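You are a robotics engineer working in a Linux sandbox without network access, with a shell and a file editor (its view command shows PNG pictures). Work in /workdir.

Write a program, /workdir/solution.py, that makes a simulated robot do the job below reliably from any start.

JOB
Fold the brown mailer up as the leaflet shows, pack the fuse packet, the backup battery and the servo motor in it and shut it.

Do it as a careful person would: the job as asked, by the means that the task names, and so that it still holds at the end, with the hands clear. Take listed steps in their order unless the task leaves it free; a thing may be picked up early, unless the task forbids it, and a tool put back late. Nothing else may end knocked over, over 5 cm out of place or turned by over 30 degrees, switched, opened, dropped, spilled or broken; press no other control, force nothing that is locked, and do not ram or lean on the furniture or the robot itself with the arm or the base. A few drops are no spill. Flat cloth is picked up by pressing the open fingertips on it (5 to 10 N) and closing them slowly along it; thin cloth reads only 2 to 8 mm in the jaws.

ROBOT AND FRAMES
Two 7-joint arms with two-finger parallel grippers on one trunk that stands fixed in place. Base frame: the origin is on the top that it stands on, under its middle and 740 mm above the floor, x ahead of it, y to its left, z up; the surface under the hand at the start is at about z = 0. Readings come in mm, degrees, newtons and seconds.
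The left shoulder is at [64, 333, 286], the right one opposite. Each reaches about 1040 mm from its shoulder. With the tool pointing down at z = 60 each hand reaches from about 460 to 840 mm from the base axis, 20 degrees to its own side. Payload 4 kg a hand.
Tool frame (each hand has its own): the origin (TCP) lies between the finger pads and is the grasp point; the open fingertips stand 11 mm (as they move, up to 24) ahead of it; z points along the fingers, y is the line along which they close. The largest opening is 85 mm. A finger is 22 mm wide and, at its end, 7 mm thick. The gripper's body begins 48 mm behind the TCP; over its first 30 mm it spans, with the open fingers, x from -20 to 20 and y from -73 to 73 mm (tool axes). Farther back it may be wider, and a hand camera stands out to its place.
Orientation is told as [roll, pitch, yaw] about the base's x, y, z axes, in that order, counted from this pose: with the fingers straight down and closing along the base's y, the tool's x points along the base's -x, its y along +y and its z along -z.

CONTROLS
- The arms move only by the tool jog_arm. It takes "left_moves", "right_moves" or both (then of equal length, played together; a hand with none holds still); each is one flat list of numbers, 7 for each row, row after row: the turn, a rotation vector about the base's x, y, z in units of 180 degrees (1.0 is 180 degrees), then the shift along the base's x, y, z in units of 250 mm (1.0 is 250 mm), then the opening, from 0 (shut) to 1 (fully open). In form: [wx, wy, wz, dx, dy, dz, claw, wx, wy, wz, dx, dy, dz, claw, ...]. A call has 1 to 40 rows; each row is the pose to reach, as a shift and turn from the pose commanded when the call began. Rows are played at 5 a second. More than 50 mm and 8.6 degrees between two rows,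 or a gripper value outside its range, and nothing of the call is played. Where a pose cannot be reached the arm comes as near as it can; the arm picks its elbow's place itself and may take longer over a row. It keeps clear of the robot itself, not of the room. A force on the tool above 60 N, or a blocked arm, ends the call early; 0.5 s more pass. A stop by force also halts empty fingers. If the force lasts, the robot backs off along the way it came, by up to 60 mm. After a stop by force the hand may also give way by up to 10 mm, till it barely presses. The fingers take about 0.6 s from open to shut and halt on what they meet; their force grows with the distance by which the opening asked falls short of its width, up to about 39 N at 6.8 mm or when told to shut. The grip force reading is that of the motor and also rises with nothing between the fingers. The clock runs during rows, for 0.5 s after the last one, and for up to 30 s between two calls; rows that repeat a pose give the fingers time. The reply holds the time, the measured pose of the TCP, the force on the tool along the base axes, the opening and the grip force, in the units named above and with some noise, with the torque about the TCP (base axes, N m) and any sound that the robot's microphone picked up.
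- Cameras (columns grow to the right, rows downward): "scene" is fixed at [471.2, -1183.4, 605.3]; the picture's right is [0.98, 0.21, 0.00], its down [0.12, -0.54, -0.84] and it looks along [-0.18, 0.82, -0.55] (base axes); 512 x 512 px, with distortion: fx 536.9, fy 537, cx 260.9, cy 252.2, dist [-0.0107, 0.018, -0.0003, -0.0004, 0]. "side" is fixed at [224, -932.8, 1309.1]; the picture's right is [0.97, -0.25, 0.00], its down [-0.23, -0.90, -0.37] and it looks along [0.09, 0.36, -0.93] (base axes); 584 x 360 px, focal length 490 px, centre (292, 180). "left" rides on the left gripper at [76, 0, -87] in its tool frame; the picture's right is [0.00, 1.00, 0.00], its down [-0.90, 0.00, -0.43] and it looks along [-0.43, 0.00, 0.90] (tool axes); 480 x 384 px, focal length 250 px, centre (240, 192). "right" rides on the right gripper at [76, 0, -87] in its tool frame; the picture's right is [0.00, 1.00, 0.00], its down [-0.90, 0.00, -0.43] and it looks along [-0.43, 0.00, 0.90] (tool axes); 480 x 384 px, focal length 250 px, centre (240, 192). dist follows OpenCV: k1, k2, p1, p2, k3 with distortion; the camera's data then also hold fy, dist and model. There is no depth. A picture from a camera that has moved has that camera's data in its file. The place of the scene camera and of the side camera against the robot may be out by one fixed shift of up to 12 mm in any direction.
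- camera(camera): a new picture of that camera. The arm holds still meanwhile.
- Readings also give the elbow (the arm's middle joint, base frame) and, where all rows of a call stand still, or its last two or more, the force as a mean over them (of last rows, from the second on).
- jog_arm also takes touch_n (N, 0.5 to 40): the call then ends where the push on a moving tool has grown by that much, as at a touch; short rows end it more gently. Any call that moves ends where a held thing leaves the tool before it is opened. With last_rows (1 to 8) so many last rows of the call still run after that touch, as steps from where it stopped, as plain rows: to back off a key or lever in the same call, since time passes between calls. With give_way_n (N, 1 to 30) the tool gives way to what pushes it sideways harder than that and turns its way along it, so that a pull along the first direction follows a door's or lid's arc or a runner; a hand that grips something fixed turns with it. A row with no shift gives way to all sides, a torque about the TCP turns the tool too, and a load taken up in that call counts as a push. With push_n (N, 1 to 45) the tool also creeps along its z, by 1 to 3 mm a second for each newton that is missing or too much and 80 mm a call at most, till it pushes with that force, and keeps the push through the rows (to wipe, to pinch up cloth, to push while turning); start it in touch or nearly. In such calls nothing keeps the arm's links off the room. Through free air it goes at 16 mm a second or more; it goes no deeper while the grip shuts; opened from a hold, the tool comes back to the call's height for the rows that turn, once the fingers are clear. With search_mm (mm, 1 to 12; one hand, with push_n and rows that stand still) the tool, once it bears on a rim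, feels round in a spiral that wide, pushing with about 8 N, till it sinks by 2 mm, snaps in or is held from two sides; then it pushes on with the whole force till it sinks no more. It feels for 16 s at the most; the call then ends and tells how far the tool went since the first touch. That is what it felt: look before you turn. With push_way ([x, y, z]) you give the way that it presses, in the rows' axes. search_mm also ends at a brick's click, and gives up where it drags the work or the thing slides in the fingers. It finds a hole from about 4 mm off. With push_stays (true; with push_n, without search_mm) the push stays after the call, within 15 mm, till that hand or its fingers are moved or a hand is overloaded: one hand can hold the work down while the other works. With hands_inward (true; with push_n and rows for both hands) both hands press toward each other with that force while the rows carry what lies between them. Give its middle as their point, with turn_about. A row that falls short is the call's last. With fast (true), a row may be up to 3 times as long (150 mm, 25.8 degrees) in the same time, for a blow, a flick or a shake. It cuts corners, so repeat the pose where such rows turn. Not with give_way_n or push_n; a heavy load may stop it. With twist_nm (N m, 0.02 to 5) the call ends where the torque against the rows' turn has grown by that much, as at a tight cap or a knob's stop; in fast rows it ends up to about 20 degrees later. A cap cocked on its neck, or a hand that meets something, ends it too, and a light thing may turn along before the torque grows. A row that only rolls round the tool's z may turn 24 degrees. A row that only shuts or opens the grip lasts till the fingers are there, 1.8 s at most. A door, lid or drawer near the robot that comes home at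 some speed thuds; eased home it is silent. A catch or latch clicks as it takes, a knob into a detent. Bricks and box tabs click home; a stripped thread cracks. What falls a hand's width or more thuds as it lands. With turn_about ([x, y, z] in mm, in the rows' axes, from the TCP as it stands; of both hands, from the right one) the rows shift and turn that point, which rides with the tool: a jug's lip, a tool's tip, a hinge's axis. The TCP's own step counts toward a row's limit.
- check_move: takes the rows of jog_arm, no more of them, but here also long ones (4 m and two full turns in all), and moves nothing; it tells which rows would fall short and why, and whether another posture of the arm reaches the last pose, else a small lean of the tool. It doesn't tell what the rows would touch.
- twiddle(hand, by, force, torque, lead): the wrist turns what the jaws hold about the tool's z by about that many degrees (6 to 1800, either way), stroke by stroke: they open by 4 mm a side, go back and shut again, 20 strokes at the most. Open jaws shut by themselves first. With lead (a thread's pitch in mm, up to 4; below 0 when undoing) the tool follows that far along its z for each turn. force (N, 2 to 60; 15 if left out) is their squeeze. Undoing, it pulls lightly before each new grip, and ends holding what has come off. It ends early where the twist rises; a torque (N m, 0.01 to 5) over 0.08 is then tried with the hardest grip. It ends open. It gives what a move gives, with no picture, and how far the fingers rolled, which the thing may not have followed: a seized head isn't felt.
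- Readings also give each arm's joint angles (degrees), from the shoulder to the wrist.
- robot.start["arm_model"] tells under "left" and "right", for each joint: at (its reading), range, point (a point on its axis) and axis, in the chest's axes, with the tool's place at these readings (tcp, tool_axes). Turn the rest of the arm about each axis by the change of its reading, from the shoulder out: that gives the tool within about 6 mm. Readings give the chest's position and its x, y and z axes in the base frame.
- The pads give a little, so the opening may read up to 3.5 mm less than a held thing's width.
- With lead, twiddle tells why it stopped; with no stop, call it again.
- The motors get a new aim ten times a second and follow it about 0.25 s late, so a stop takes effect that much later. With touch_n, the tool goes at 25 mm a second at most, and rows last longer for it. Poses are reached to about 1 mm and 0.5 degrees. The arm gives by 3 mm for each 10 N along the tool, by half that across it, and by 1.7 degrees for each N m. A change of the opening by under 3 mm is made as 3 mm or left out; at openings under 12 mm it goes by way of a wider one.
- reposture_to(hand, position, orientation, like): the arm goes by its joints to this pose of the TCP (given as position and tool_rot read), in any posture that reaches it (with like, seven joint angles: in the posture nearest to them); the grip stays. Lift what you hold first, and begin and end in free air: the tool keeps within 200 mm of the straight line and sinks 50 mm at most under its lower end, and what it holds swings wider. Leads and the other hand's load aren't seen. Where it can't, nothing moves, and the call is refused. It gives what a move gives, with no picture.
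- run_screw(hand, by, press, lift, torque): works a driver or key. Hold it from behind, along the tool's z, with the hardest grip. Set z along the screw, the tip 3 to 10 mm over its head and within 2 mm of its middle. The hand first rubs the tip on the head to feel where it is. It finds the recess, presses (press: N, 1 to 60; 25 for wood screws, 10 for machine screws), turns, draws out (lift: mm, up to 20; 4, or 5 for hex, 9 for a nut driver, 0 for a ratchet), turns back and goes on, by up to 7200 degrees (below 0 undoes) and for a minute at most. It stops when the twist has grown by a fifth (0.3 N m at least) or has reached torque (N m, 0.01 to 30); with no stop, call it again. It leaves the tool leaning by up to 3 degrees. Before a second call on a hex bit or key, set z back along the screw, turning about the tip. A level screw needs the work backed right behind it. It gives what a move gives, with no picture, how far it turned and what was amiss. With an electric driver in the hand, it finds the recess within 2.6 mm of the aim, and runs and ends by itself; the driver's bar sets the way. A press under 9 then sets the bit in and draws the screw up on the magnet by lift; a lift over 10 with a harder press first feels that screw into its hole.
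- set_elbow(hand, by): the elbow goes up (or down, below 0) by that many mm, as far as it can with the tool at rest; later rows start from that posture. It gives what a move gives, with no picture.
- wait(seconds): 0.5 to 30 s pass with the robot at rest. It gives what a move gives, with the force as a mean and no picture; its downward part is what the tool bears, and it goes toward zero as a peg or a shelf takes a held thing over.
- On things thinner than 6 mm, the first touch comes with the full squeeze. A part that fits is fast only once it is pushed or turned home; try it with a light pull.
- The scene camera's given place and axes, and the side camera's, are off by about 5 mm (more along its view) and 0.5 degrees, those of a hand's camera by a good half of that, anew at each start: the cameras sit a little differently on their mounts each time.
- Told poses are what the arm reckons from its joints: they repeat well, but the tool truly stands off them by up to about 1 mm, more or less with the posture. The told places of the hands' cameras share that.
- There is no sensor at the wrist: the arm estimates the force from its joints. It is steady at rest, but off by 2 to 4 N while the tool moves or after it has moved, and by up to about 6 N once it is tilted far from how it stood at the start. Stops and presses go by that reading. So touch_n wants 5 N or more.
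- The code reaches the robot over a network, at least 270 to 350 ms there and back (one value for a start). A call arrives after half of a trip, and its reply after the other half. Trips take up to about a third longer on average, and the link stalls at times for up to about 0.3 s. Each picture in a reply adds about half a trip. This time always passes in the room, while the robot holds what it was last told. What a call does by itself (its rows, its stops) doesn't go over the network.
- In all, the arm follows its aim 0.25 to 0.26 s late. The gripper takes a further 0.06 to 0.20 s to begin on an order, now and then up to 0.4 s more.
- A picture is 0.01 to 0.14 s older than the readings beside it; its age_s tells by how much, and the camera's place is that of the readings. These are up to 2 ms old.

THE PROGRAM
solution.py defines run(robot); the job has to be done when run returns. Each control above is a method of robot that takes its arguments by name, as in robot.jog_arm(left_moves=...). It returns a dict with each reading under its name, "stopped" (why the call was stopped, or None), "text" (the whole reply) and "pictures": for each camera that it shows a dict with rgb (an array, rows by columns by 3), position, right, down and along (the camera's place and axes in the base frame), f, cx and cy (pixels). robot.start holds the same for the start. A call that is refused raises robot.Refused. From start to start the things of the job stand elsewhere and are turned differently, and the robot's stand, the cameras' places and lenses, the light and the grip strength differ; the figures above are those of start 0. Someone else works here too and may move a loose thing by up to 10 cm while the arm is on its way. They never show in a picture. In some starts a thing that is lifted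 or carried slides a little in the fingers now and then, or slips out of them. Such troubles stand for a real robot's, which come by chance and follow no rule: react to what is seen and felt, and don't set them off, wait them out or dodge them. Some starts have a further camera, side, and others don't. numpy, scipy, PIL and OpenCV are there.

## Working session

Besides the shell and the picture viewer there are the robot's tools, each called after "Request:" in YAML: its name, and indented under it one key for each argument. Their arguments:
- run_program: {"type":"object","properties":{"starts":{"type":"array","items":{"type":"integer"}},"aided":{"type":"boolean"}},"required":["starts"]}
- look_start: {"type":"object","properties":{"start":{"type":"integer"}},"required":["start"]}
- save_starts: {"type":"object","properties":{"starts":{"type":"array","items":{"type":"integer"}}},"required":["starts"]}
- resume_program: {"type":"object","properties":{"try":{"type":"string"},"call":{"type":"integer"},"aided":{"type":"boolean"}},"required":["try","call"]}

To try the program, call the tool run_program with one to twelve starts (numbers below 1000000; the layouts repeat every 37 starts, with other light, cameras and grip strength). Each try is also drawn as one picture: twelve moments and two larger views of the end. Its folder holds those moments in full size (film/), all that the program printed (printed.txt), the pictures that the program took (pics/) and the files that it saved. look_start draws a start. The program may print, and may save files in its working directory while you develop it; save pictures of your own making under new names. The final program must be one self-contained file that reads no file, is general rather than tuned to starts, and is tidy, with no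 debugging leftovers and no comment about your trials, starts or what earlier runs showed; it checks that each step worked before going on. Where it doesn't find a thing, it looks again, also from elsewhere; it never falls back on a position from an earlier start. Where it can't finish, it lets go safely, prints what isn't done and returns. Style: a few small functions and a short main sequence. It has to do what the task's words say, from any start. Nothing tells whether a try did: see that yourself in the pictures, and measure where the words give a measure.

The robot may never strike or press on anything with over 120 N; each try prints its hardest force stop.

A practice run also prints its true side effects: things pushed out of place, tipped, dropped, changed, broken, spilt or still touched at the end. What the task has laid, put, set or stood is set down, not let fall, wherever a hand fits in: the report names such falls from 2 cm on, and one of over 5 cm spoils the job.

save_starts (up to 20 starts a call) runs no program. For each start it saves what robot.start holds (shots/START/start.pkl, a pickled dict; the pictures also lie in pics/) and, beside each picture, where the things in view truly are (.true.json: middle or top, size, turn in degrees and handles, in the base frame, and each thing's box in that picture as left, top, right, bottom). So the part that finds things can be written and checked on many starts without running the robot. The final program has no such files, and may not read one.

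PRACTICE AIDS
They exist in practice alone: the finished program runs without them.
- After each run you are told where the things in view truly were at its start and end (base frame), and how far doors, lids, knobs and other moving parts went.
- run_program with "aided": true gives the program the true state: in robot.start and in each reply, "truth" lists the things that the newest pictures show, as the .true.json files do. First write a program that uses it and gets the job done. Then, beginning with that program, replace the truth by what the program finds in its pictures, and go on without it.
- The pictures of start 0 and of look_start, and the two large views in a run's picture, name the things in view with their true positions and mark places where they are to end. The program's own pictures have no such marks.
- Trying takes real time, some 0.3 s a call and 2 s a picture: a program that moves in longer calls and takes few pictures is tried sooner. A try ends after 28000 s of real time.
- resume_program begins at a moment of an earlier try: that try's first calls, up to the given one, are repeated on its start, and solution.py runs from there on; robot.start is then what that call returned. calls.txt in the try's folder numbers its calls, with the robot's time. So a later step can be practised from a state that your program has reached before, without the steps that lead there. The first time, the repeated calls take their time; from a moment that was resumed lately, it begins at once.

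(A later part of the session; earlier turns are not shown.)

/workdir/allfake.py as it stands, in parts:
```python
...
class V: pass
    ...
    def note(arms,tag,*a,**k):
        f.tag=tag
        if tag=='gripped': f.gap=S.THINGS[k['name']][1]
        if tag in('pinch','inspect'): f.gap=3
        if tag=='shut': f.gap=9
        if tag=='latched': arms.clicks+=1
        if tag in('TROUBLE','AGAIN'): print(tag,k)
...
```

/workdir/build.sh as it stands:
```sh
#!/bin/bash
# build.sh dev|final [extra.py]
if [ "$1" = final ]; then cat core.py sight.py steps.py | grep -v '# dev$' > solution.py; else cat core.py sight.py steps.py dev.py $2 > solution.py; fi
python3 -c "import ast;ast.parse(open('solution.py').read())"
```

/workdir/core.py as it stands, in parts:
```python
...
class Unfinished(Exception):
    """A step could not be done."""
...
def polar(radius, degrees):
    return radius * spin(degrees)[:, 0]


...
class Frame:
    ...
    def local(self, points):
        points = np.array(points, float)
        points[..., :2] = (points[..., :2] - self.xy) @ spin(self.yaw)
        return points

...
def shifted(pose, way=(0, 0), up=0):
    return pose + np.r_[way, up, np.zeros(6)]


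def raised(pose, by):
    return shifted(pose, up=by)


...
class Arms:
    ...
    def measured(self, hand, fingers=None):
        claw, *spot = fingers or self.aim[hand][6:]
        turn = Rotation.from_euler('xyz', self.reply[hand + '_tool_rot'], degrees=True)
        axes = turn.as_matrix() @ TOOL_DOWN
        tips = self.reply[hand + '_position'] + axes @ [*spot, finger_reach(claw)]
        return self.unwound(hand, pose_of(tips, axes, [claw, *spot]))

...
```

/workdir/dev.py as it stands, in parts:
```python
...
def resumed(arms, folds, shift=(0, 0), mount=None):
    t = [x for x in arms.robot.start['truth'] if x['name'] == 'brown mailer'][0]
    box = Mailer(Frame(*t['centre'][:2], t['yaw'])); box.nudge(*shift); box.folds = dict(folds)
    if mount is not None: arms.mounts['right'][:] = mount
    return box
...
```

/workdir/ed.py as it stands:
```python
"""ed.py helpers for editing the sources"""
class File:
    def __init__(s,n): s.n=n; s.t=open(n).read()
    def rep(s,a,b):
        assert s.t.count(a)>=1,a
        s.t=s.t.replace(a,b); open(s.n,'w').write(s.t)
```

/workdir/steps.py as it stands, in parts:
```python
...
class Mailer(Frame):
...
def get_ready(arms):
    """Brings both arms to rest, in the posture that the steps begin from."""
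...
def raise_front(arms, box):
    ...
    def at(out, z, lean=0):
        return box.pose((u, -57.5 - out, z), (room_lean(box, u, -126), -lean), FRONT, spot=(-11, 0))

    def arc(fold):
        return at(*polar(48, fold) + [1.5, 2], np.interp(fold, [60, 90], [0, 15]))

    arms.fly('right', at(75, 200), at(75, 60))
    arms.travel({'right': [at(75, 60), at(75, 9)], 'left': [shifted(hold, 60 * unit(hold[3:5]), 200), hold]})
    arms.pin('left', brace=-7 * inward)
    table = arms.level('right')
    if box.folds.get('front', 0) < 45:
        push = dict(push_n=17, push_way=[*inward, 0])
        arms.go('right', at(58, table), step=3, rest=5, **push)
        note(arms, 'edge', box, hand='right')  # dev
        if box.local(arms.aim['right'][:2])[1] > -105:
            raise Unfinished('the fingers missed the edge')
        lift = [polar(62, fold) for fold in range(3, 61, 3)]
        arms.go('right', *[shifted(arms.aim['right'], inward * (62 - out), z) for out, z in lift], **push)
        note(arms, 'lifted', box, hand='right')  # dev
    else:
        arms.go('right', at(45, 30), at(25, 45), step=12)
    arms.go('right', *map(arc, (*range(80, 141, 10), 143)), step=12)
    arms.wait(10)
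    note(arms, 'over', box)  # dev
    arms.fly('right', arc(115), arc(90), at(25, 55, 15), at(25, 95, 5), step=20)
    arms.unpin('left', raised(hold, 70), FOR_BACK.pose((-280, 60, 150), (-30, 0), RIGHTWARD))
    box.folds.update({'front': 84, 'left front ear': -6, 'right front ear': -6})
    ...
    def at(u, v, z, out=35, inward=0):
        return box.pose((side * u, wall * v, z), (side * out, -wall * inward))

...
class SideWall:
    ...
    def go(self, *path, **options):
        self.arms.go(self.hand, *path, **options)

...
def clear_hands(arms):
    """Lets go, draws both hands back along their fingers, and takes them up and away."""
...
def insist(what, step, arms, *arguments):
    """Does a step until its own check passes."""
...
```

```bash
cd /workdir && python3 - <<'EOF'
from ed import File
s=File('steps.py')
s.rep("""        return at(*polar(48, fold) + [1.5, 2], np.interp(fold, [60, 90], [0, 15]))
""","""        return at(*polar(53, fold) + [1.5, 2], np.interp(fold, [60, 90], [0, 15]))
""")
s.rep("""    if box.folds.get('front', 0) < 45:
        push = dict(push_n=17, push_way=[*inward, 0])
        arms.go('right', at(58, table), step=3, rest=5, **push)
        note(arms, 'edge', box, hand='right')  # dev
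        if box.local(arms.aim['right'][:2])[1] > -105:
            raise Unfinished('the fingers missed the edge')
        lift = [polar(62, fold) for fold in range(3, 61, 3)]
        arms.go('right', *[shifted(arms.aim['right'], inward * (62 - out), z) for out, z in lift], **push)
""","""    begun, box.folds['front'] = max(0, box.folds.get('front', 0)), 50
    if begun < 45:
        edge, push = polar(62, begun), dict(push_n=17, push_way=[*inward, 0])
        arms.go('right', at(edge[0] - 4, table), step=3, rest=5, **push)
        note(arms, 'edge', box, hand='right')  # dev
        if box.local(arms.aim['right'][:2])[1] > -43 - edge[0]:
            raise Unfinished('the fingers missed the edge')
        lift = [polar(62, fold) - edge for fold in np.arange(begun + 3, 61, 3)]
        arms.go('right', *[shifted(arms.aim['right'], -out * inward, z) for out, z in lift], **push)
""")
EOF
cat > x2.py <<'EOF'

def do_job(arms):
    box = resumed(arms, {'front': 50})
    arms.aim['right'] = arms.measured('right', [0, -11, 0])
    arms.aim['left'] = raised(arms.measured('left', [0, 0, 0]), -27)
    clear_hands(arms); get_ready(arms)
    note(arms, 'cleared', box)
    insist('raising the front wall', raise_front, arms, box)
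    note(arms, 'done', box)
EOF
./build.sh dev x2.py; git diff 2>/dev/null | head -0; sed -n '/^def raise_front/,/^def raise_back/p' steps.py | sed -n 16,36p
```

```text
    arms.travel({'right': [at(75, 60), at(75, 9)], 'left': [shifted(hold, 60 * unit(hold[3:5]), 200), hold]})
    arms.pin('left', brace=-7 * inward)
    table = arms.level('right')
    begun, box.folds['front'] = max(0, box.folds.get('front', 0)), 50
    if begun < 45:
        edge, push = polar(62, begun), dict(push_n=17, push_way=[*inward, 0])
        arms.go('right', at(edge[0] - 4, table), step=3, rest=5, **push)
        note(arms, 'edge', box, hand='right')  # dev
        if box.local(arms.aim['right'][:2])[1] > -43 - edge[0]:
            raise Unfinished('the fingers missed the edge')
        lift = [polar(62, fold) - edge for fold in np.arange(begun + 3, 61, 3)]
        arms.go('right', *[shifted(arms.aim['right'], -out * inward, z) for out, z in lift], **push)
        note(arms, 'lifted', box, hand='right')  # dev
    else:
        arms.go('right', at(45, 30), at(25, 45), step=12)
    arms.go('right', *map(arc, (*range(80, 141, 10), 143)), step=12)
    arms.wait(10)
    note(arms, 'over', box)  # dev
    arms.fly('right', arc(115), arc(90), at(25, 55, 15), at(25, 95, 5), step=20)
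    arms.unpin('left', raised(hold, 70), FOR_BACK.pose((-280, 60, 150), (-30, 0), RIGHTWARD))
    box.folds.update({'front': 84, 'left front ear': -6, 'right front ear': -6})
```

Request:
resume_program:
  try: "runs/093_start90"
  call: 56
  aided: true

```text
start 90: the program ran to its end; ended at 217 s after 43 calls; force stops 0; side effects: none; picture: runs/100_start90/film.png
truly, at the start (base frame, mm): brown mailer middle [234.0, -447.0, 2.0], turned -56.0 degrees; fuse packet middle [592.0, -478.0, 9.0], turned 146.0 degrees; brown mailer inside top [237.0, -445.0, 3.0], turned -56.0 degrees; backup battery middle [493.0, -497.0, 9.0], turned -173.0 degrees; servo motor middle [479.0, -639.0, 9.0], turned 164.0 degrees; brown mailer right inner wall middle [346.0, -612.0, 2.0], turned to 0.0 degrees (shut 90.0, open 0.0); brown mailer right wall top middle [327.0, -584.0, 2.0], turned to 0.0 degrees (shut 90.0, open 0.0); leaflet middle [563.0, -122.0, 133.0], turned -41.0 degrees; brown mailer right outer wall middle [307.0, -555.0, 2.0], turned to -0.0 degrees (shut 90.0, open 0.0); brown mailer right back ear middle [374.0, -498.0, 2.0], turned to 0.0 degrees (shut 90.0, open 0.0); brown mailer right front ear middle [229.0, -596.0, 2.0], turned to -0.0 degrees (shut 90.0, open 0.0); brown mailer right lid wing middle [442.0, -439.0, 2.0], turned to 0.0 degrees (shut 90.0, open 0.0); pink cloth middle [146.0, -24.0, 17.0], its own corners [[87.0, -79.0, 1.0], [165.0, -61.0, 1.0], [229.0, 74.0, 1.0], [116.0, 59.0, 6.0]], 26% lying open; brown mailer left lid wing middle [319.0, -257.0, 2.0], turned to 0.0 degrees (shut 90.0, open 0.0); brown mailer back wall middle [308.0, -397.0, 2.0], turned to -0.0 degrees (shut 90.0, open 0.0);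 brown mailer front wall middle [161.0, -497.0, 2.0], turned to 0.0 degrees (shut 90.0, open 0.0)
truly, at the end (base frame, mm): brown mailer middle [242.0, -466.0, 2.0], turned -53.0 degrees; fuse packet middle [619.0, -512.0, 9.0], turned 45.0 degrees; brown mailer inside top [245.0, -464.0, 3.0], turned -53.0 degrees; backup battery middle [563.0, -569.0, 9.0], turned -135.0 degrees; servo motor middle [474.0, -654.0, 9.0], turned 45.0 degrees; pink cloth middle [146.0, -24.0, 17.0], its own corners [[87.0, -79.0, 1.0], [165.0, -61.0, 1.0], [229.0, 74.0, 1.0], [116.0, 59.0, 6.0]], 26% lying open; brown mailer right back ear middle [384.0, -509.0, 2.0], turned to 0.2 degrees (shut 90.0, open 0.0); brown mailer right front ear middle [266.0, -599.0, 31.0], turned to -0.6 degrees (shut 90.0, open 0.0); brown mailer right outer wall middle [320.0, -570.0, 2.0], turned to 0.1 degrees (shut 90.0, open 0.0); brown mailer right lid wing middle [449.0, -447.0, 2.0], turned to 0.1 degrees (shut 90.0, open 0.0); brown mailer right wall top middle [341.0, -597.0, 2.0], turned to -0.0 degrees (shut 90.0, open 0.0); brown mailer back wall middle [313.0, -412.0, 2.0], turned to 0.0 degrees (shut 90.0, open 0.0); brown mailer front wall middle [193.0, -503.0, 33.0], turned to 83.8 degrees (shut 90.0, open 0.0); brown mailer right inner wall middle [362.0, -625.0, 2.0], turned to -0.0 degrees (shut 90.0, open 0.0); brown mailer lid middle [382.0, -359.0, 2.0], turned to 0.0 degrees (shut 90.0, open 0.0); blue cloth middle [-11.0, -152.0, 23.0], its own corners [[-11.0, -145.0, 1.0], [40.0, -192.0, 1.0], [78.0, -187.0, 3.0], [-72.0, -102.0, 16.0]], 18% lying open
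truly, parts that move: brown mailer right inner wall turns from 90 (shut) to 0 (open) degrees: 0 at the start, 0 to 0 on the way, -0 at the end; brown mailer right wall top turns from 90 (shut) to 0 (open) degrees: 0 at the start, 0 to 0 on the way, -0 at the end; brown mailer right outer wall turns from 90 (shut) to 0 (open) degrees: -0 at the start, -0 to 0.1 on the way, 0.1 at the end; brown mailer right back ear turns from 90 (shut) to 0 (open) degrees: 0 at the start, 0 to 0.2 on the way, 0.2 at the end; brown mailer right front ear turns from 90 (shut) to 0 (open) degrees: -0 at the start, -12.9 to -0 on the way, -0.6 at the end; brown mailer right lid wing turns from 90 (shut) to 0 (open) degrees: 0 at the start, 0 to 0.1 on the way, 0.1 at the end; brown mailer left lid wing turns from 90 (shut) to 0 (open) degrees: 0 at the start, 0 to 0.2 on the way, 0.2 at the end; brown mailer back wall turns from 90 (shut) to 0 (open) degrees: -0 at the start, -0 to -0 on the way, 0 at the end
```

```bash
cd /workdir && cat runs/100_start90/log.txt | cut -c1-250
```

```text
#15 t150 cleared err[-9.4 -4.2  0. ]  | front=29
#17 t151 inspect err[ 4.2 -0.8  0.2] share=0.81 front=17.77 | front=29
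#24 t172 edge err[ 5.8 -2.   0.2]  | front=44 | r [  72 -105    6] F[ -2 -17  12] gap 0.0 J3 12 o[31 34  5]
#25 t176 lifted err[ 5.8 -2.   0.2]  | front=90 | r [ 70 -59  34] F[-1 -5 -1] gap 0.0 J3 20
#27 t190 over err[ 5.8 -2.   0.2]  | front=141 LFE=-13 RFE=-13
#31 t200 inspect err[ 4.2 -0.6 -0.1] share=0.87 front=82.11 | front=84
#31 t200 done err[ 4.2 -0.6 -0.1]  | front=84
end
```

```bash
cd /workdir && python3 - <<'EOF'
from ed import File
s=File('steps.py')
s.rep("        if box.local(arms.aim['right'][:2])[1] > -43 - edge[0]:\n","        if begun < 10 and box.local(arms.aim['right'][:2])[1] > -105:\n")
EOF
./build.sh dev && python3 allfake.py 1 11 12 13 16 33 0 24 9 2>&1 | tail -12
```

```text
== 24 [335.0, -355.0] 25.0
[155 t=428 after shut] l: J4 39..61 J5 -0..26 J6 60..87 J7 58..76 gap (17, 21, 34) low 47 self 248
[156 t=429 after shut] l: J4 40..40 J5 27..27 J6 87..87 J7 57..57 gap (16, 21, 34) low 47 self 248
[157 t=434 after astride] l: J4 40..42 J5 29..35 J6 87..87 J7 52..57 gap (15, 21, 34) low 25 self 248
[158 t=435 after latched] l: J4 42..42 J5 36..36 J6 87..87 J7 51..51 gap (19, 21, 34) low 22 self 248
   t 685
== 9 [307.0, -325.0] 74.0
[158 t=439 after shut] l: J4 39..61 J5 -0..26 J6 60..87 J7 58..76 gap (17, 21, 34) low 47 self 248
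[159 t=440 after shut] l: J4 40..40 J5 27..27 J6 87..87 J7 57..57 gap (16, 21, 34) low 47 self 248
[160 t=445 after astride] l: J4 40..42 J5 28..35 J6 87..87 J7 52..57 gap (15, 21, 34) low 25 self 248
[161 t=447 after latched] l: J4 42..42 J5 36..36 J6 87..87 J7 51..51 gap (19, 21, 34) low 22 self 248
   t 696
```

Request:
run_program:
  starts: [112,122,123,124,127,107,98,111,147,108]

```text
start 112: the program ran to its end; ended at 780 s after 325 calls; force stops 0; side effects: none; picture: runs/101_start112/film.png
truly, at the start (base frame, mm): brown mailer middle [245.0, -408.0, 2.0], turned -59.0 degrees; fuse packet middle [528.0, -557.0, 9.0], turned -49.0 degrees; brown mailer inside top [248.0, -405.0, 3.0], turned -59.0 degrees; backup battery middle [580.0, -491.0, 9.0], turned -89.0 degrees; servo motor middle [468.0, -623.0, 9.0], turned -56.0 degrees; leaflet middle [511.0, -84.0, 133.0], turned -46.0 degrees; brown mailer right back ear middle [382.0, -465.0, 2.0], turned to 0.0 degrees (shut 90.0, open 0.0); brown mailer right lid wing middle [453.0, -411.0, 2.0], turned to 0.0 degrees (shut 90.0, open 0.0); brown mailer right outer wall middle [312.0, -519.0, 2.0], turned to -0.0 degrees (shut 90.0, open 0.0); brown mailer right wall top middle [330.0, -549.0, 2.0], turned to 0.0 degrees (shut 90.0, open 0.0); brown mailer right inner wall middle [347.0, -578.0, 2.0], turned to 0.0 degrees (shut 90.0, open 0.0); brown mailer back wall middle [321.0, -361.0, 2.0], turned to -0.0 degrees (shut 90.0, open 0.0); brown mailer lid middle [396.0, -316.0, 2.0], turned to -0.0 degrees (shut 90.0, open 0.0); brown mailer left lid wing middle [339.0, -222.0, 2.0], turned to 0.0 degrees (shut 90.0, open 0.0); pink cloth middle [146.0, -24.0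, 17.0], its own corners [[87.0, -79.0, 1.0], [165.0, -61.0, 1.0], [229.0, 74.0, 1.0], [116.0, 59.0, 6.0]], 26% lying open; brown mailer tuck flap middle [467.0, -273.0, 2.0], turned to -0.0 degrees (shut 90.0, open 0.0)
truly, at the end (base frame, mm): brown mailer middle [415.0, -299.0, 2.0], turned -49.0 degrees; fuse packet middle [378.0, -259.0, 12.0], turned -138.0 degrees; brown mailer inside top [418.0, -296.0, 3.0], turned -49.0 degrees; backup battery middle [449.0, -337.0, 12.0], turned -139.0 degrees; servo motor middle [423.0, -294.0, 12.0], turned -139.0 degrees; pink cloth middle [146.0, -24.0, 17.0], its own corners [[87.0, -79.0, 1.0], [165.0, -61.0, 1.0], [229.0, 74.0, 1.0], [116.0, 59.0, 6.0]], 26% lying open; brown mailer right wall top middle [477.0, -371.0, 65.0], turned to 87.0 degrees (shut 90.0, open 0.0); brown mailer right front ear middle [452.0, -392.0, 32.0], turned to 89.5 degrees (shut 90.0, open 0.0); brown mailer right lid wing middle [471.0, -363.0, 39.0], turned to 93.4 degrees (shut 90.0, open 0.0); brown mailer lid middle [415.0, -298.0, 62.0], turned to 91.1 degrees (shut 90.0, open 0.0); brown mailer right outer wall middle [479.0, -373.0, 33.0], turned to 89.6 degrees (shut 90.0, open 0.0); brown mailer right inner wall middle [474.0, -368.0, 34.0], turned to 92.3 degrees (shut 90.0, open 0.0); brown mailer front wall middle [371.0, -336.0, 33.0], turned to 89.2 degrees (shut 90.0, open 0.0); brown mailer tuck flap middle [373.0, -334.0, 32.0], turned to 88.4 degrees (shut 90.0, open 0.0); brown mailer left wall top middle [353.0, -226.0, 64.0], turned to 91.8 degrees (shut 90.0, open 0.0); brown mailer right back ear middle [501.0, -350.0, 31.0], turned to 89.5 degrees (shut 90.0, open 0.0)
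truly, parts that move: brown mailer right back ear turns from 90 (shut) to 0 (open) degrees: 0 at the start, -38.2 to 144.3 on the way, 89.5 at the end; brown mailer right lid wing turns from 90 (shut) to 0 (open) degrees: 0 at the start, -0.8 to 168.9 on the way, 93.4 at the end; brown mailer right outer wall turns from 90 (shut) to 0 (open) degrees: -0 at the start, -0 to 90.4 on the way, 89.6 at the end; brown mailer right wall top turns from 90 (shut) to 0 (open) degrees: 0 at the start, 0 to 88.6 on the way, 87 at the end; brown mailer right inner wall turns from 90 (shut) to 0 (open) degrees: 0 at the start, 0 to 126.6 on the way, 92.3 at the end; brown mailer back wall turns from 90 (shut) to 0 (open) degrees: -0 at the start, -0 to 150.7 on the way, 91.2 at the end; brown mailer lid turns from 90 (shut) to 0 (open) degrees: -0 at the start, -11.7 to 91.2 on the way, 91.1 at the end; brown mailer left lid wing turns from 90 (shut) to 0 (open) degrees: 0 at the start, -16.6 to 172 on the way, 98.1 at the end

start 122: the program ran to its end; ended at 718 s after 294 calls; force stops 0; side effects: none; picture: runs/101_start122/film.png
truly, at the start (base frame, mm): brown mailer middle [296.0, -397.0, 2.0], turned -71.0 degrees; fuse packet middle [491.0, -528.0, 9.0], turned 133.0 degrees; brown mailer inside top [300.0, -395.0, 3.0], turned -71.0 degrees; backup battery middle [599.0, -529.0, 9.0], turned 61.0 degrees; servo motor middle [491.0, -674.0, 9.0], turned -51.0 degrees; leaflet middle [564.0, -120.0, 133.0], turned -41.0 degrees; brown mailer right back ear middle [419.0, -481.0, 2.0], turned to 0.0 degrees (shut 90.0, open 0.0); brown mailer right outer wall middle [339.0, -519.0, 2.0], turned to -0.0 degrees (shut 90.0, open 0.0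); brown mailer right wall top middle [351.0, -552.0, 2.0], turned to 0.0 degrees (shut 90.0, open 0.0); brown mailer right lid wing middle [500.0, -442.0, 2.0], turned to 0.0 degrees (shut 90.0, open 0.0); brown mailer right inner wall middle [362.0, -585.0, 2.0], turned to 0.0 degrees (shut 90.0, open 0.0); brown mailer back wall middle [380.0, -367.0, 2.0], turned to -0.0 degrees (shut 90.0, open 0.0); brown mailer lid middle [463.0, -338.0, 2.0], turned to -0.0 degrees (shut 90.0, open 0.0); brown mailer right front ear middle [253.0, -539.0, 2.0], turned to -0.0 degrees (shut 90.0, open 0.0); brown mailer front wall middle [212.0, -426.0, 2.0], turned to 0.0 degrees (shut 90.0, open 0.0); brown mailer left lid wing middle [426.0, -234.0, 2.0], turned to 0.0 degrees (shut 90.0, open 0.0)
truly, at the end (base frame, mm): brown mailer middle [414.0, -300.0, 2.0], turned -48.0 degrees; fuse packet middle [378.0, -259.0, 12.0], turned 43.0 degrees; brown mailer inside top [417.0, -297.0, 3.0], turned -48.0 degrees; backup battery middle [450.0, -338.0, 12.0], turned 42.0 degrees; servo motor middle [423.0, -294.0, 12.0], turned -138.0 degrees; pink cloth middle [181.0, -59.0, 17.0], its own corners [[122.0, -114.0, 1.0], [200.0, -96.0, 1.0], [264.0, 38.0, 1.0], [152.0, 24.0, 6.0]], 26% lying open; brown mailer right wall top middle [477.0, -371.0, 65.0], turned to 86.0 degrees (shut 90.0, open 0.0); brown mailer right front ear middle [453.0, -392.0, 32.0], turned to 89.5 degrees (shut 90.0, open 0.0); brown mailer right lid wing middle [471.0, -363.0, 39.0], turned to 95.2 degrees (shut 90.0, open 0.0); brown mailer lid middle [414.0, -299.0, 62.0], turned to 91.1 degrees (shut 90.0, open 0.0); brown mailer front wall middle [371.0, -338.0, 33.0], turned to 89.2 degrees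 (shut 90.0, open 0.0); brown mailer right inner wall middle [475.0, -368.0, 34.0], turned to 93.3 degrees (shut 90.0, open 0.0); brown mailer right outer wall middle [479.0, -373.0, 33.0], turned to 89.6 degrees (shut 90.0, open 0.0); brown mailer tuck flap middle [373.0, -336.0, 32.0], turned to 88.4 degrees (shut 90.0, open 0.0); brown mailer left wall top middle [351.0, -228.0, 64.0], turned to 92.2 degrees (shut 90.0, open 0.0); blue cloth middle [24.0, -187.0, 23.0], its own corners [[24.0, -181.0, 1.0], [75.0, -227.0, 1.0], [113.0, -222.0, 3.0], [-37.0, -138.0, 16.0]], 18% lying open
truly, parts that move: brown mailer right back ear turns from 90 (shut) to 0 (open) degrees: 0 at the start, -39.5 to 147.2 on the way, 89.5 at the end; brown mailer right outer wall turns from 90 (shut) to 0 (open) degrees: -0 at the start, -0 to 90.4 on the way, 89.6 at the end; brown mailer right wall top turns from 90 (shut) to 0 (open) degrees: 0 at the start, -0.1 to 87.6 on the way, 86 at the end; brown mailer right lid wing turns from 90 (shut) to 0 (open) degrees: 0 at the start, -0.5 to 170.4 on the way, 95.2 at the end; brown mailer right inner wall turns from 90 (shut) to 0 (open) degrees: 0 at the start, 0 to 128.1 on the way, 93.3 at the end; brown mailer back wall turns from 90 (shut) to 0 (open) degrees: -0 at the start, -0 to 151 on the way, 91.2 at the end; brown mailer lid turns from 90 (shut) to 0 (open) degrees: -0 at the start, -10.9 to 91.2 on the way, 91.1 at the end; brown mailer right front ear turns from 90 (shut) to 0 (open) degrees: -0 at the start, -10.1 to 150.2 on the way, 89.5 at the end

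start 123: the program ran to its end; ended at 791 s after 334 calls; force stops 1, the hardest at 60 N; side effects: none; picture: runs/101_start123/film.png
truly, at the start (base frame, mm): brown mailer middle [271.0, -450.0, 2.0], turned -71.0 degrees; fuse packet middle [633.0, -412.0, 9.0], turned 100.0 degrees; brown mailer inside top [275.0, -449.0, 3.0], turned -71.0 degrees; backup battery middle [510.0, -593.0, 9.0], turned -163.0 degrees; servo motor middle [536.0, -507.0, 9.0], turned -83.0 degrees; leaflet middle [519.0, -95.0, 133.0], turned -38.0 degrees; brown mailer left lid wing middle [403.0, -289.0, 2.0], turned to 0.0 degrees (shut 90.0, open 0.0); brown mailer right inner wall middle [335.0, -639.0, 2.0], turned to 0.0 degrees (shut 90.0, open 0.0); brown mailer right wall top middle [324.0, -607.0, 2.0], turned to 0.0 degrees (shut 90.0, open 0.0); brown mailer right back ear middle [392.0, -536.0, 2.0], turned to 0.0 degrees (shut 90.0, open 0.0); brown mailer right outer wall middle [312.0, -574.0, 2.0], turned to -0.0 degrees (shut 90.0, open 0.0); brown mailer right lid wing middle [474.0, -498.0, 2.0], turned to 0.0 degrees (shut 90.0, open 0.0); brown mailer left back ear middle [315.0, -308.0, 2.0], turned to 0.0 degrees (shut 90.0, open 0.0); brown mailer right front ear middle [226.0, -593.0, 2.0], turned to -0.0 degrees (shut 90.0, open 0.0); brown mailer back wall middle [355.0, -422.0, 2.0], turned to -0.0 degrees (shut 90.0, open 0.0); brown mailer tuck flap middle [517.0, -367.0, 2.0], turned to -0.0 degrees (shut 90.0, open 0.0)
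truly, at the end (base frame, mm): brown mailer middle [413.0, -300.0, 2.0], turned -49.0 degrees; fuse packet middle [378.0, -260.0, 12.0], turned 41.0 degrees; brown mailer inside top [416.0, -297.0, 3.0], turned -49.0 degrees; backup battery middle [449.0, -340.0, 12.0], turned -139.0 degrees; servo motor middle [422.0, -298.0, 12.0], turned -139.0 degrees; pink cloth middle [146.0, -24.0, 17.0], its own corners [[87.0, -79.0, 1.0], [165.0, -61.0, 1.0], [229.0, 74.0, 1.0], [116.0, 59.0, 6.0]], 26% lying open; brown mailer right wall top middle [475.0, -372.0, 65.0], turned to 86.6 degrees (shut 90.0, open 0.0); brown mailer right front ear middle [450.0, -393.0, 32.0], turned to 89.5 degrees (shut 90.0, open 0.0); brown mailer right lid wing middle [469.0, -364.0, 39.0], turned to 92.8 degrees (shut 90.0, open 0.0); brown mailer lid middle [413.0, -300.0, 62.0], turned to 91.1 degrees (shut 90.0, open 0.0); brown mailer right outer wall middle [477.0, -375.0, 33.0], turned to 89.6 degrees (shut 90.0, open 0.0); brown mailer right inner wall middle [472.0, -369.0, 34.0], turned to 92.7 degrees (shut 90.0, open 0.0); brown mailer front wall middle [369.0, -338.0, 33.0], turned to 89.2 degrees (shut 90.0, open 0.0); brown mailer tuck flap middle [371.0, -336.0, 32.0], turned to 88.5 degrees (shut 90.0, open 0.0); brown mailer left wall top middle [351.0, -228.0, 64.0], turned to 91.6 degrees (shut 90.0, open 0.0); brown mailer right back ear middle [499.0, -351.0, 31.0], turned to 89.5 degrees (shut 90.0, open 0.0)
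truly, parts that move: brown mailer left lid wing turns from 90 (shut) to 0 (open) degrees: 0 at the start, -17.3 to 171 on the way, 97.7 at the end; brown mailer right inner wall turns from 90 (shut) to 0 (open) degrees: 0 at the start, 0 to 124.6 on the way, 92.7 at the end; brown mailer right wall top turns from 90 (shut) to 0 (open) degrees: 0 at the start, 0 to 87.9 on the way, 86.6 at the end; brown mailer right back ear turns from 90 (shut) to 0 (open) degrees: 0 at the start, -35.5 to 142.3 on the way, 89.5 at the end; brown mailer right outer wall turns from 90 (shut) to 0 (open) degrees: -0 at the start, -0 to 90.5 on the way, 89.6 at the end; brown mailer right lid wing turns from 90 (shut) to 0 (open) degrees: 0 at the start, -0.3 to 170.2 on the way, 92.8 at the end; brown mailer left back ear turns from 90 (shut) to 0 (open) degrees: 0 at the start, -35.5 to 146.1 on the way, 90 at the end; brown mailer right front ear turns from 90 (shut) to 0 (open) degrees: -0 at the start, -18.2 to 150.3 on the way, 89.5 at the end

start 124: the program ran to its end; ended at 780 s after 320 calls; force stops 0; side effects: none; picture: runs/101_start124/film.png
truly, at the start (base frame, mm): brown mailer middle [239.0, -376.0, 2.0], turned -50.0 degrees; fuse packet middle [544.0, -521.0, 9.0], turned 40.0 degrees; brown mailer inside top [242.0, -373.0, 3.0], turned -50.0 degrees; backup battery middle [430.0, -678.0, 9.0], turned -41.0 degrees; servo motor middle [476.0, -577.0, 9.0], turned -93.0 degrees; brown mailer right inner wall middle [367.0, -529.0, 2.0], turned to 0.0 degrees (shut 90.0, open 0.0); brown mailer right wall top middle [345.0, -502.0, 2.0], turned to 0.0 degrees (shut 90.0, open 0.0); brown mailer right outer wall middle [322.0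, -476.0, 2.0], turned to -0.0 degrees (shut 90.0, open 0.0); leaflet middle [580.0, -153.0, 133.0], turned -45.0 degrees; brown mailer right front ear middle [249.0, -524.0, 2.0], turned to -0.0 degrees (shut 90.0, open 0.0); brown mailer right back ear middle [383.0, -412.0, 2.0], turned to 0.0 degrees (shut 90.0, open 0.0); brown mailer left lid wing middle [304.0, -178.0, 2.0], turned to 0.0 degrees (shut 90.0, open 0.0); brown mailer tuck flap middle [438.0, -209.0, 2.0], turned to -0.0 degrees (shut 90.0, open 0.0); brown mailer right lid wing middle [445.0, -347.0, 2.0], turned to 0.0 degrees (shut 90.0, open 0.0); pink cloth middle [146.0, -24.0, 17.0], its own corners [[87.0, -79.0, 1.0], [165.0, -61.0, 1.0], [229.0, 74.0, 1.0], [116.0, 59.0, 6.0]], 26% lying open; brown mailer lid middle [374.0, -263.0, 2.0], turned to -0.0 degrees (shut 90.0, open 0.0)
truly, at the end (base frame, mm): brown mailer middle [411.0, -301.0, 2.0], turned -50.0 degrees; fuse packet middle [377.0, -261.0, 12.0], turned 39.0 degrees; brown mailer inside top [414.0, -299.0, 3.0], turned -50.0 degrees; backup battery middle [447.0, -342.0, 12.0], turned -141.0 degrees; servo motor middle [420.0, -299.0, 12.0], turned -140.0 degrees; pink cloth middle [146.0, -24.0, 17.0], its own corners [[87.0, -79.0, 1.0], [165.0, -61.0, 1.0], [229.0, 74.0, 1.0], [116.0, 59.0, 6.0]], 26% lying open; brown mailer right wall top middle [472.0, -375.0, 64.0], turned to 92.3 degrees (shut 90.0, open 0.0); brown mailer right front ear middle [447.0, -395.0, 32.0], turned to 89.5 degrees (shut 90.0, open 0.0); brown mailer right lid wing middle [466.0, -366.0, 39.0], turned to 94.7 degrees (shut 90.0, open 0.0); brown mailer right outer wall middle [474.0, -377.0, 33.0], turned to 89.6 degrees (shut 90.0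, open 0.0); brown mailer lid middle [412.0, -301.0, 62.0], turned to 91.2 degrees (shut 90.0, open 0.0); brown mailer right inner wall middle [470.0, -372.0, 33.0], turned to 87.0 degrees (shut 90.0, open 0.0); brown mailer front wall middle [367.0, -338.0, 33.0], turned to 89.2 degrees (shut 90.0, open 0.0); brown mailer tuck flap middle [369.0, -336.0, 32.0], turned to 88.4 degrees (shut 90.0, open 0.0); brown mailer left wall top middle [351.0, -228.0, 64.0], turned to 92.2 degrees (shut 90.0, open 0.0); brown mailer right back ear middle [496.0, -355.0, 31.0], turned to 89.5 degrees (shut 90.0, open 0.0)
truly, parts that move: brown mailer right inner wall turns from 90 (shut) to 0 (open) degrees: 0 at the start, 0 to 125.8 on the way, 87 at the end; brown mailer right wall top turns from 90 (shut) to 0 (open) degrees: 0 at the start, -0.8 to 94.8 on the way, 92.3 at the end; brown mailer right outer wall turns from 90 (shut) to 0 (open) degrees: -0 at the start, -0 to 90.4 on the way, 89.6 at the end; brown mailer right front ear turns from 90 (shut) to 0 (open) degrees: -0 at the start, -17.1 to 148.4 on the way, 89.5 at the end; brown mailer right back ear turns from 90 (shut) to 0 (open) degrees: 0 at the start, -39.8 to 145 on the way, 89.5 at the end; brown mailer left lid wing turns from 90 (shut) to 0 (open) degrees: 0 at the start, -11.4 to 171.9 on the way, 98.1 at the end; brown mailer tuck flap turns from 90 (shut) to 0 (open) degrees: -0 at the start, -0 to 115.7 on the way, 88.4 at the end; brown mailer right lid wing turns from 90 (shut) to 0 (open) degrees: 0 at the start, -1.1 to 172 on the way, 94.7 at the end

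start 127: the program ran to its end; ended at 763 s after 311 calls; force stops 0; side effects: none; picture: runs/101_start127/film.png
truly, at the start (base frame, mm): brown mailer middle [234.0, -447.0, 2.0], turned -56.0 degrees; fuse packet middle [592.0, -478.0, 9.0], turned 146.0 degrees; brown mailer inside top [237.0, -445.0, 3.0], turned -56.0 degrees; backup battery middle [493.0, -497.0, 9.0], turned -173.0 degrees; servo motor middle [479.0, -639.0, 9.0], turned 164.0 degrees; leaflet middle [563.0, -122.0, 133.0], turned -41.0 degrees; brown mailer right inner wall middle [346.0, -612.0, 2.0], turned to 0.0 degrees (shut 90.0, open 0.0); brown mailer right wall top middle [327.0, -584.0, 2.0], turned to 0.0 degrees (shut 90.0, open 0.0); brown mailer right back ear middle [374.0, -498.0, 2.0], turned to 0.0 degrees (shut 90.0, open 0.0); brown mailer right outer wall middle [307.0, -555.0, 2.0], turned to -0.0 degrees (shut 90.0, open 0.0); brown mailer right lid wing middle [442.0, -439.0, 2.0], turned to 0.0 degrees (shut 90.0, open 0.0); brown mailer right front ear middle [229.0, -596.0, 2.0], turned to -0.0 degrees (shut 90.0, open 0.0); brown mailer back wall middle [308.0, -397.0, 2.0], turned to -0.0 degrees (shut 90.0, open 0.0); brown mailer tuck flap middle [449.0, -301.0, 2.0], turned to -0.0 degrees (shut 90.0, open 0.0); model arm hand middle [820.0, -682.0, 270.0], turned to -0.0 degrees (shut -15.0, open 90.0); brown mailer lid middle [380.0, -348.0, 2.0], turned to -0.0 degrees (shut 90.0, open 0.0)
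truly, at the end (base frame, mm): brown mailer middle [413.0, -301.0, 2.0], turned -49.0 degrees; fuse packet middle [376.0, -260.0, 12.0], turned 40.0 degrees; brown mailer inside top [416.0, -298.0, 3.0], turned -49.0 degrees; backup battery middle [446.0, -340.0, 12.0], turned -139.0 degrees; servo motor middle [404.0, -305.0, 12.0], turned 41.0 degrees; pink cloth middle [146.0, -24.0, 17.0], its own corners [[87.0, -79.0, 1.0], [165.0, -61.0, 1.0], [229.0, 74.0, 1.0], [116.0, 59.0, 6.0]], 26% lying open; brown mailer right wall top middle [475.0, -373.0, 65.0], turned to 86.7 degrees (shut 90.0, open 0.0); brown mailer right front ear middle [450.0, -394.0, 32.0], turned to 89.5 degrees (shut 90.0, open 0.0); brown mailer right lid wing middle [469.0, -365.0, 39.0], turned to 94.9 degrees (shut 90.0, open 0.0); brown mailer lid middle [413.0, -301.0, 62.0], turned to 91.1 degrees (shut 90.0, open 0.0); brown mailer right outer wall middle [477.0, -375.0, 33.0], turned to 89.6 degrees (shut 90.0, open 0.0); brown mailer right inner wall middle [472.0, -370.0, 34.0], turned to 92.7 degrees (shut 90.0, open 0.0); brown mailer front wall middle [369.0, -339.0, 33.0], turned to 89.2 degrees (shut 90.0, open 0.0); brown mailer tuck flap middle [371.0, -337.0, 32.0], turned to 88.4 degrees (shut 90.0, open 0.0); brown mailer left wall top middle [350.0, -229.0, 64.0], turned to 91.8 degrees (shut 90.0, open 0.0); brown mailer right back ear middle [498.0, -352.0, 31.0], turned to 89.5 degrees (shut 90.0, open 0.0)
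truly, parts that move: brown mailer right inner wall turns from 90 (shut) to 0 (open) degrees: 0 at the start, 0 to 125.9 on the way, 92.7 at the end; brown mailer right wall top turns from 90 (shut) to 0 (open) degrees: 0 at the start, -0.6 to 88.2 on the way, 86.7 at the end; brown mailer right back ear turns from 90 (shut) to 0 (open) degrees: 0 at the start, -30.6 to 146.6 on the way, 89.5 at the end; brown mailer right outer wall turns from 90 (shut) to 0 (open) degrees: -0 at the start, -0 to 90.4 on the way, 89.6 at the end; brown mailer right lid wing turns from 90 (shut) to 0 (open) degrees: 0 at the start, -0.6 to 169.5 on the way, 94.9 at the end; brown mailer right front ear turns from 90 (shut) to 0 (open) degrees: -0 at the start, -17 to 149.9 on the way, 89.5 at the end; brown mailer back wall turns from 90 (shut) to 0 (open) degrees: -0 at the start, -0.3 to 148.9 on the way, 91.2 at the end; brown mailer tuck flap turns from 90 (shut) to 0 (open) degrees: -0 at the start, -0 to 127.1 on the way, 88.4 at the end

start 107: the program ran to its end; ended at 669 s after 275 calls; force stops 0; side effects: none; picture: runs/101_start107/film.png
truly, at the start (base frame, mm): brown mailer middle [318.0, -444.0, 2.0], turned -69.0 degrees; fuse packet middle [503.0, -657.0, 9.0], turned -113.0 degrees; brown mailer inside top [322.0, -442.0, 3.0], turned -69.0 degrees; backup battery middle [641.0, -555.0, 9.0], turned -105.0 degrees; servo motor middle [449.0, -722.0, 9.0], turned 118.0 degrees; brown mailer right inner wall middle [388.0, -630.0, 2.0], turned to 0.0 degrees (shut 90.0, open 0.0); brown mailer right wall top middle [376.0, -598.0, 2.0], turned to 0.0 degrees (shut 90.0, open 0.0); brown mailer right outer wall middle [364.0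, -565.0, 2.0], turned to -0.0 degrees (shut 90.0, open 0.0); brown mailer right back ear middle [443.0, -526.0, 2.0], turned to 0.0 degrees (shut 90.0, open 0.0); brown mailer right front ear middle [278.0, -587.0, 2.0], turned to -0.0 degrees (shut 90.0, open 0.0); pink cloth middle [181.0, -59.0, 17.0], its own corners [[122.0, -114.0, 1.0], [200.0, -96.0, 1.0], [264.0, 38.0, 1.0], [152.0, 24.0, 6.0]], 26% lying open; leaflet middle [607.0, -165.0, 133.0], turned -42.0 degrees; brown mailer right lid wing middle [523.0, -485.0, 2.0], turned to 0.0 degrees (shut 90.0, open 0.0); brown mailer back wall middle [402.0, -412.0, 2.0], turned to -0.0 degrees (shut 90.0, open 0.0); brown mailer left lid wing middle [445.0, -278.0, 2.0], turned to 0.0 degrees (shut 90.0, open 0.0); brown mailer left inner wall middle [248.0, -257.0, 2.0], turned to 0.0 degrees (shut 90.0, open 0.0)
truly, at the end (base frame, mm): brown mailer middle [408.0, -307.0, 2.0], turned -48.0 degrees; fuse packet middle [371.0, -269.0, 12.0], turned -138.0 degrees; brown mailer inside top [411.0, -305.0, 3.0], turned -48.0 degrees; backup battery middle [444.0, -346.0, 12.0], turned -138.0 degrees; servo motor middle [399.0, -314.0, 12.0], turned 42.0 degrees; pink cloth middle [181.0, -59.0, 17.0], its own corners [[122.0, -114.0, 1.0], [200.0, -96.0, 1.0], [264.0, 38.0, 1.0], [152.0, 24.0, 6.0]], 26% lying open; brown mailer right wall top middle [472.0, -378.0, 65.0], turned to 87.6 degrees (shut 90.0, open 0.0); brown mailer right front ear middle [447.0, -400.0, 32.0], turned to 89.5 degrees (shut 90.0, open 0.0); brown mailer right lid wing middle [465.0, -370.0, 39.0], turned to 94.3 degrees (shut 90.0, open 0.0); brown mailer lid middle [408.0, -307.0, 62.0], turned to 91.2 degrees (shut 90.0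, open 0.0); brown mailer right outer wall middle [474.0, -381.0, 33.0], turned to 89.6 degrees (shut 90.0, open 0.0); brown mailer right inner wall middle [469.0, -375.0, 34.0], turned to 91.7 degrees (shut 90.0, open 0.0); brown mailer front wall middle [365.0, -346.0, 33.0], turned to 89.2 degrees (shut 90.0, open 0.0); brown mailer tuck flap middle [367.0, -344.0, 32.0], turned to 88.4 degrees (shut 90.0, open 0.0); brown mailer left wall top middle [344.0, -237.0, 65.0], turned to 90.4 degrees (shut 90.0, open 0.0); brown mailer right back ear middle [495.0, -357.0, 31.0], turned to 89.5 degrees (shut 90.0, open 0.0)
truly, parts that move: brown mailer right inner wall turns from 90 (shut) to 0 (open) degrees: 0 at the start, 0 to 127.8 on the way, 91.7 at the end; brown mailer right wall top turns from 90 (shut) to 0 (open) degrees: 0 at the start, 0 to 89.5 on the way, 87.6 at the end; brown mailer right outer wall turns from 90 (shut) to 0 (open) degrees: -0 at the start, -0 to 90.4 on the way, 89.6 at the end; brown mailer right back ear turns from 90 (shut) to 0 (open) degrees: 0 at the start, -37.3 to 146.2 on the way, 89.5 at the end; brown mailer right front ear turns from 90 (shut) to 0 (open) degrees: -0 at the start, -6.7 to 146.4 on the way, 89.5 at the end; brown mailer right lid wing turns from 90 (shut) to 0 (open) degrees: 0 at the start, -0.7 to 172 on the way, 94.3 at the end; brown mailer back wall turns from 90 (shut) to 0 (open) degrees: -0 at the start, -0.1 to 150.5 on the way, 91.2 at the end; brown mailer left lid wing turns from 90 (shut) to 0 (open) degrees: 0 at the start, -8.2 to 172 on the way, 98.2 at the end

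start 98: the program ran to its end; ended at 781 s after 321 calls; force stops 0; side effects: none; picture: runs/101_start98/film.png
truly, at the start (base frame, mm): brown mailer middle [335.0, -355.0, 2.0], turned 25.0 degrees; fuse packet middle [433.0, -535.0, 9.0], turned -170.0 degrees; brown mailer inside top [333.0, -351.0, 3.0], turned 25.0 degrees; backup battery middle [580.0, -426.0, 9.0], turned 51.0 degrees; servo motor middle [335.0, -578.0, 9.0], turned 94.0 degrees; leaflet middle [623.0, -156.0, 133.0], turned -44.0 degrees; brown mailer front wall middle [373.0, -435.0, 2.0], turned to 0.0 degrees (shut 90.0, open 0.0); brown mailer left front ear middle [264.0, -486.0, 2.0], turned to -0.0 degrees (shut 90.0, open 0.0); brown mailer right lid wing middle [358.0, -147.0, 2.0], turned to 0.0 degrees (shut 90.0, open 0.0); brown mailer right front ear middle [481.0, -382.0, 2.0], turned to -0.0 degrees (shut 90.0, open 0.0); model arm forearm middle [820.0, -670.0, 213.0], turned to -0.0 degrees (shut -15.0, open 95.0); brown mailer right back ear middle [406.0, -224.0, 2.0], turned to 0.0 degrees (shut 90.0, open 0.0); brown mailer right inner wall middle [515.0, -269.0, 2.0], turned to 0.0 degrees (shut 90.0, open 0.0); brown mailer right wall top middle [484.0, -284.0, 2.0], turned to 0.0 degrees (shut 90.0, open 0.0); brown mailer left outer wall middle [218.0, -411.0, 2.0], turned to -0.0 degrees (shut 90.0, open 0.0); model arm upper link middle [820.0, -660.0, 129.0], turned to -0.0 degrees (shut -15.0, open 55.0)
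truly, at the end (base frame, mm): brown mailer middle [418.0, -299.0, 2.0], turned -47.0 degrees; fuse packet middle [379.0, -259.0, 12.0], turned -137.0 degrees; brown mailer inside top [421.0, -296.0, 3.0], turned -47.0 degrees; backup battery middle [453.0, -337.0, 12.0], turned 45.0 degrees; servo motor middle [408.0, -303.0, 12.0], turned 43.0 degrees; pink cloth middle [146.0, -24.0, 17.0], its own corners [[87.0, -79.0, 1.0], [165.0, -61.0, 1.0], [229.0, 74.0, 1.0], [116.0, 59.0, 6.0]], 26% lying open; brown mailer right wall top middle [483.0, -369.0, 64.0], turned to 91.4 degrees (shut 90.0, open 0.0); brown mailer right front ear middle [459.0, -391.0, 32.0], turned to 89.5 degrees (shut 90.0, open 0.0); brown mailer right lid wing middle [476.0, -361.0, 39.0], turned to 96.0 degrees (shut 90.0, open 0.0); brown mailer front wall middle [376.0, -339.0, 33.0], turned to 89.2 degrees (shut 90.0, open 0.0); brown mailer lid middle [418.0, -299.0, 62.0], turned to 91.1 degrees (shut 90.0, open 0.0); brown mailer tuck flap middle [378.0, -337.0, 32.0], turned to 88.4 degrees (shut 90.0, open 0.0); brown mailer right outer wall middle [485.0, -371.0, 33.0], turned to 89.6 degrees (shut 90.0, open 0.0); brown mailer right inner wall middle [480.0, -366.0, 33.0], turned to 88.0 degrees (shut 90.0, open 0.0); brown mailer left wall top middle [353.0, -229.0, 64.0], turned to 92.0 degrees (shut 90.0, open 0.0); blue cloth middle [-11.0, -152.0, 23.0], its own corners [[-11.0, -145.0, 1.0], [40.0, -192.0, 1.0], [78.0, -187.0, 3.0], [-72.0, -102.0, 16.0]], 18% lying open
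truly, parts that move: brown mailer front wall turns from 90 (shut) to 0 (open) degrees: 0 at the start, 0 to 149.1 on the way, 89.2 at the end; brown mailer left front ear turns from 90 (shut) to 0 (open) degrees: -0 at the start, -36.6 to 148.4 on the way, 89.9 at the end; brown mailer right lid wing turns from 90 (shut) to 0 (open) degrees: 0 at the start, -0.6 to 171.7 on the way, 96 at the end; brown mailer right front ear turns from 90 (shut) to 0 (open) degrees: -0 at the start, -36.6 to 152.2 on the way, 89.5 at the end; model arm forearm turns from -15 (shut) to 95 (open) degrees: -0 at the start, -0 to -0 on the way, -0 at the end; brown mailer right back ear turns from 90 (shut) to 0 (open) degrees: 0 at the start, -41.3 to 149 on the way, 89.5 at the end; brown mailer right inner wall turns from 90 (shut) to 0 (open) degrees: 0 at the start, 0 to 128.5 on the way, 88 at the end; brown mailer right wall top turns from 90 (shut) to 0 (open) degrees: 0 at the start, -2.5 to 94.9 on the way, 91.4 at the end

start 111: the program ran to its end; ended at 752 s after 305 calls; force stops 0; side effects: none; picture: runs/101_start111/film.png
truly, at the start (base frame, mm): brown mailer middle [321.0, -348.0, 2.0], turned 25.0 degrees; fuse packet middle [529.0, -576.0, 9.0], turned 109.0 degrees; brown mailer inside top [319.0, -344.0, 3.0], turned 25.0 degrees; backup battery middle [571.0, -485.0, 9.0], turned -31.0 degrees; servo motor middle [368.0, -654.0, 9.0], turned 173.0 degrees; leaflet middle [593.0, -135.0, 133.0], turned -45.0 degrees; brown mailer front wall middle [359.0, -428.0, 2.0], turned to 0.0 degrees (shut 90.0, open 0.0); brown mailer right front ear middle [467.0, -376.0, 2.0], turned to -0.0 degrees (shut 90.0, open 0.0); brown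 mailer left front ear middle [249.0, -478.0, 2.0], turned to -0.0 degrees (shut 90.0, open 0.0); brown mailer right lid wing middle [346.0, -141.0, 2.0], turned to 0.0 degrees (shut 90.0, open 0.0); brown mailer right back ear middle [393.0, -217.0, 2.0], turned to 0.0 degrees (shut 90.0, open 0.0); brown mailer right outer wall middle [439.0, -293.0, 2.0], turned to -0.0 degrees (shut 90.0, open 0.0); brown mailer right inner wall middle [501.0, -264.0, 2.0], turned to 0.0 degrees (shut 90.0, open 0.0); brown mailer right wall top middle [470.0, -278.0, 2.0], turned to 0.0 degrees (shut 90.0, open 0.0); brown mailer left outer wall middle [203.0, -403.0, 2.0], turned to -0.0 degrees (shut 90.0, open 0.0); brown mailer lid middle [246.0, -188.0, 2.0], turned to -0.0 degrees (shut 90.0, open 0.0)
truly, at the end (base frame, mm): brown mailer middle [410.0, -303.0, 2.0], turned -49.0 degrees; fuse packet middle [373.0, -261.0, 12.0], turned 42.0 degrees; brown mailer inside top [413.0, -300.0, 3.0], turned -49.0 degrees; backup battery middle [445.0, -339.0, 12.0], turned -139.0 degrees; servo motor middle [399.0, -307.0, 12.0], turned 42.0 degrees; pink cloth middle [146.0, -24.0, 17.0], its own corners [[87.0, -79.0, 1.0], [165.0, -61.0, 1.0], [229.0, 74.0, 1.0], [116.0, 59.0, 6.0]], 26% lying open; brown mailer right wall top middle [472.0, -375.0, 65.0], turned to 85.9 degrees (shut 90.0, open 0.0); brown mailer right front ear middle [448.0, -396.0, 32.0], turned to 89.5 degrees (shut 90.0, open 0.0); brown mailer right lid wing middle [466.0, -366.0, 39.0], turned to 96.4 degrees (shut 90.0, open 0.0); brown mailer lid middle [410.0, -303.0, 62.0], turned to 91.2 degrees (shut 90.0, open 0.0); brown mailer right outer wall middle [475.0, -377.0, 33.0], turned to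 89.6 degrees (shut 90.0, open 0.0); brown mailer right inner wall middle [470.0, -372.0, 34.0], turned to 93.4 degrees (shut 90.0, open 0.0); brown mailer front wall middle [366.0, -341.0, 33.0], turned to 89.2 degrees (shut 90.0, open 0.0); brown mailer tuck flap middle [369.0, -339.0, 32.0], turned to 88.4 degrees (shut 90.0, open 0.0); brown mailer left wall top middle [347.0, -231.0, 64.0], turned to 91.4 degrees (shut 90.0, open 0.0); brown mailer right back ear middle [496.0, -354.0, 31.0], turned to 89.5 degrees (shut 90.0, open 0.0)
truly, parts that move: brown mailer front wall turns from 90 (shut) to 0 (open) degrees: 0 at the start, 0 to 148.1 on the way, 89.2 at the end; brown mailer right front ear turns from 90 (shut) to 0 (open) degrees: -0 at the start, -32.5 to 151.8 on the way, 89.5 at the end; brown mailer left front ear turns from 90 (shut) to 0 (open) degrees: -0 at the start, -32.5 to 151.8 on the way, 89.5 at the end; brown mailer right lid wing turns from 90 (shut) to 0 (open) degrees: 0 at the start, -0.8 to 172 on the way, 96.4 at the end; brown mailer right back ear turns from 90 (shut) to 0 (open) degrees: 0 at the start, -32.4 to 147.9 on the way, 89.5 at the end; brown mailer right outer wall turns from 90 (shut) to 0 (open) degrees: -0 at the start, -0 to 90.5 on the way, 89.6 at the end; brown mailer right inner wall turns from 90 (shut) to 0 (open) degrees: 0 at the start, 0 to 123.7 on the way, 93.4 at the end; brown mailer right wall top turns from 90 (shut) to 0 (open) degrees: 0 at the start, -1.6 to 87.7 on the way, 85.9 at the end

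start 147: the program ran to its end; ended at 719 s after 286 calls; force stops 0; side effects: none; picture: runs/101_start147/film.png
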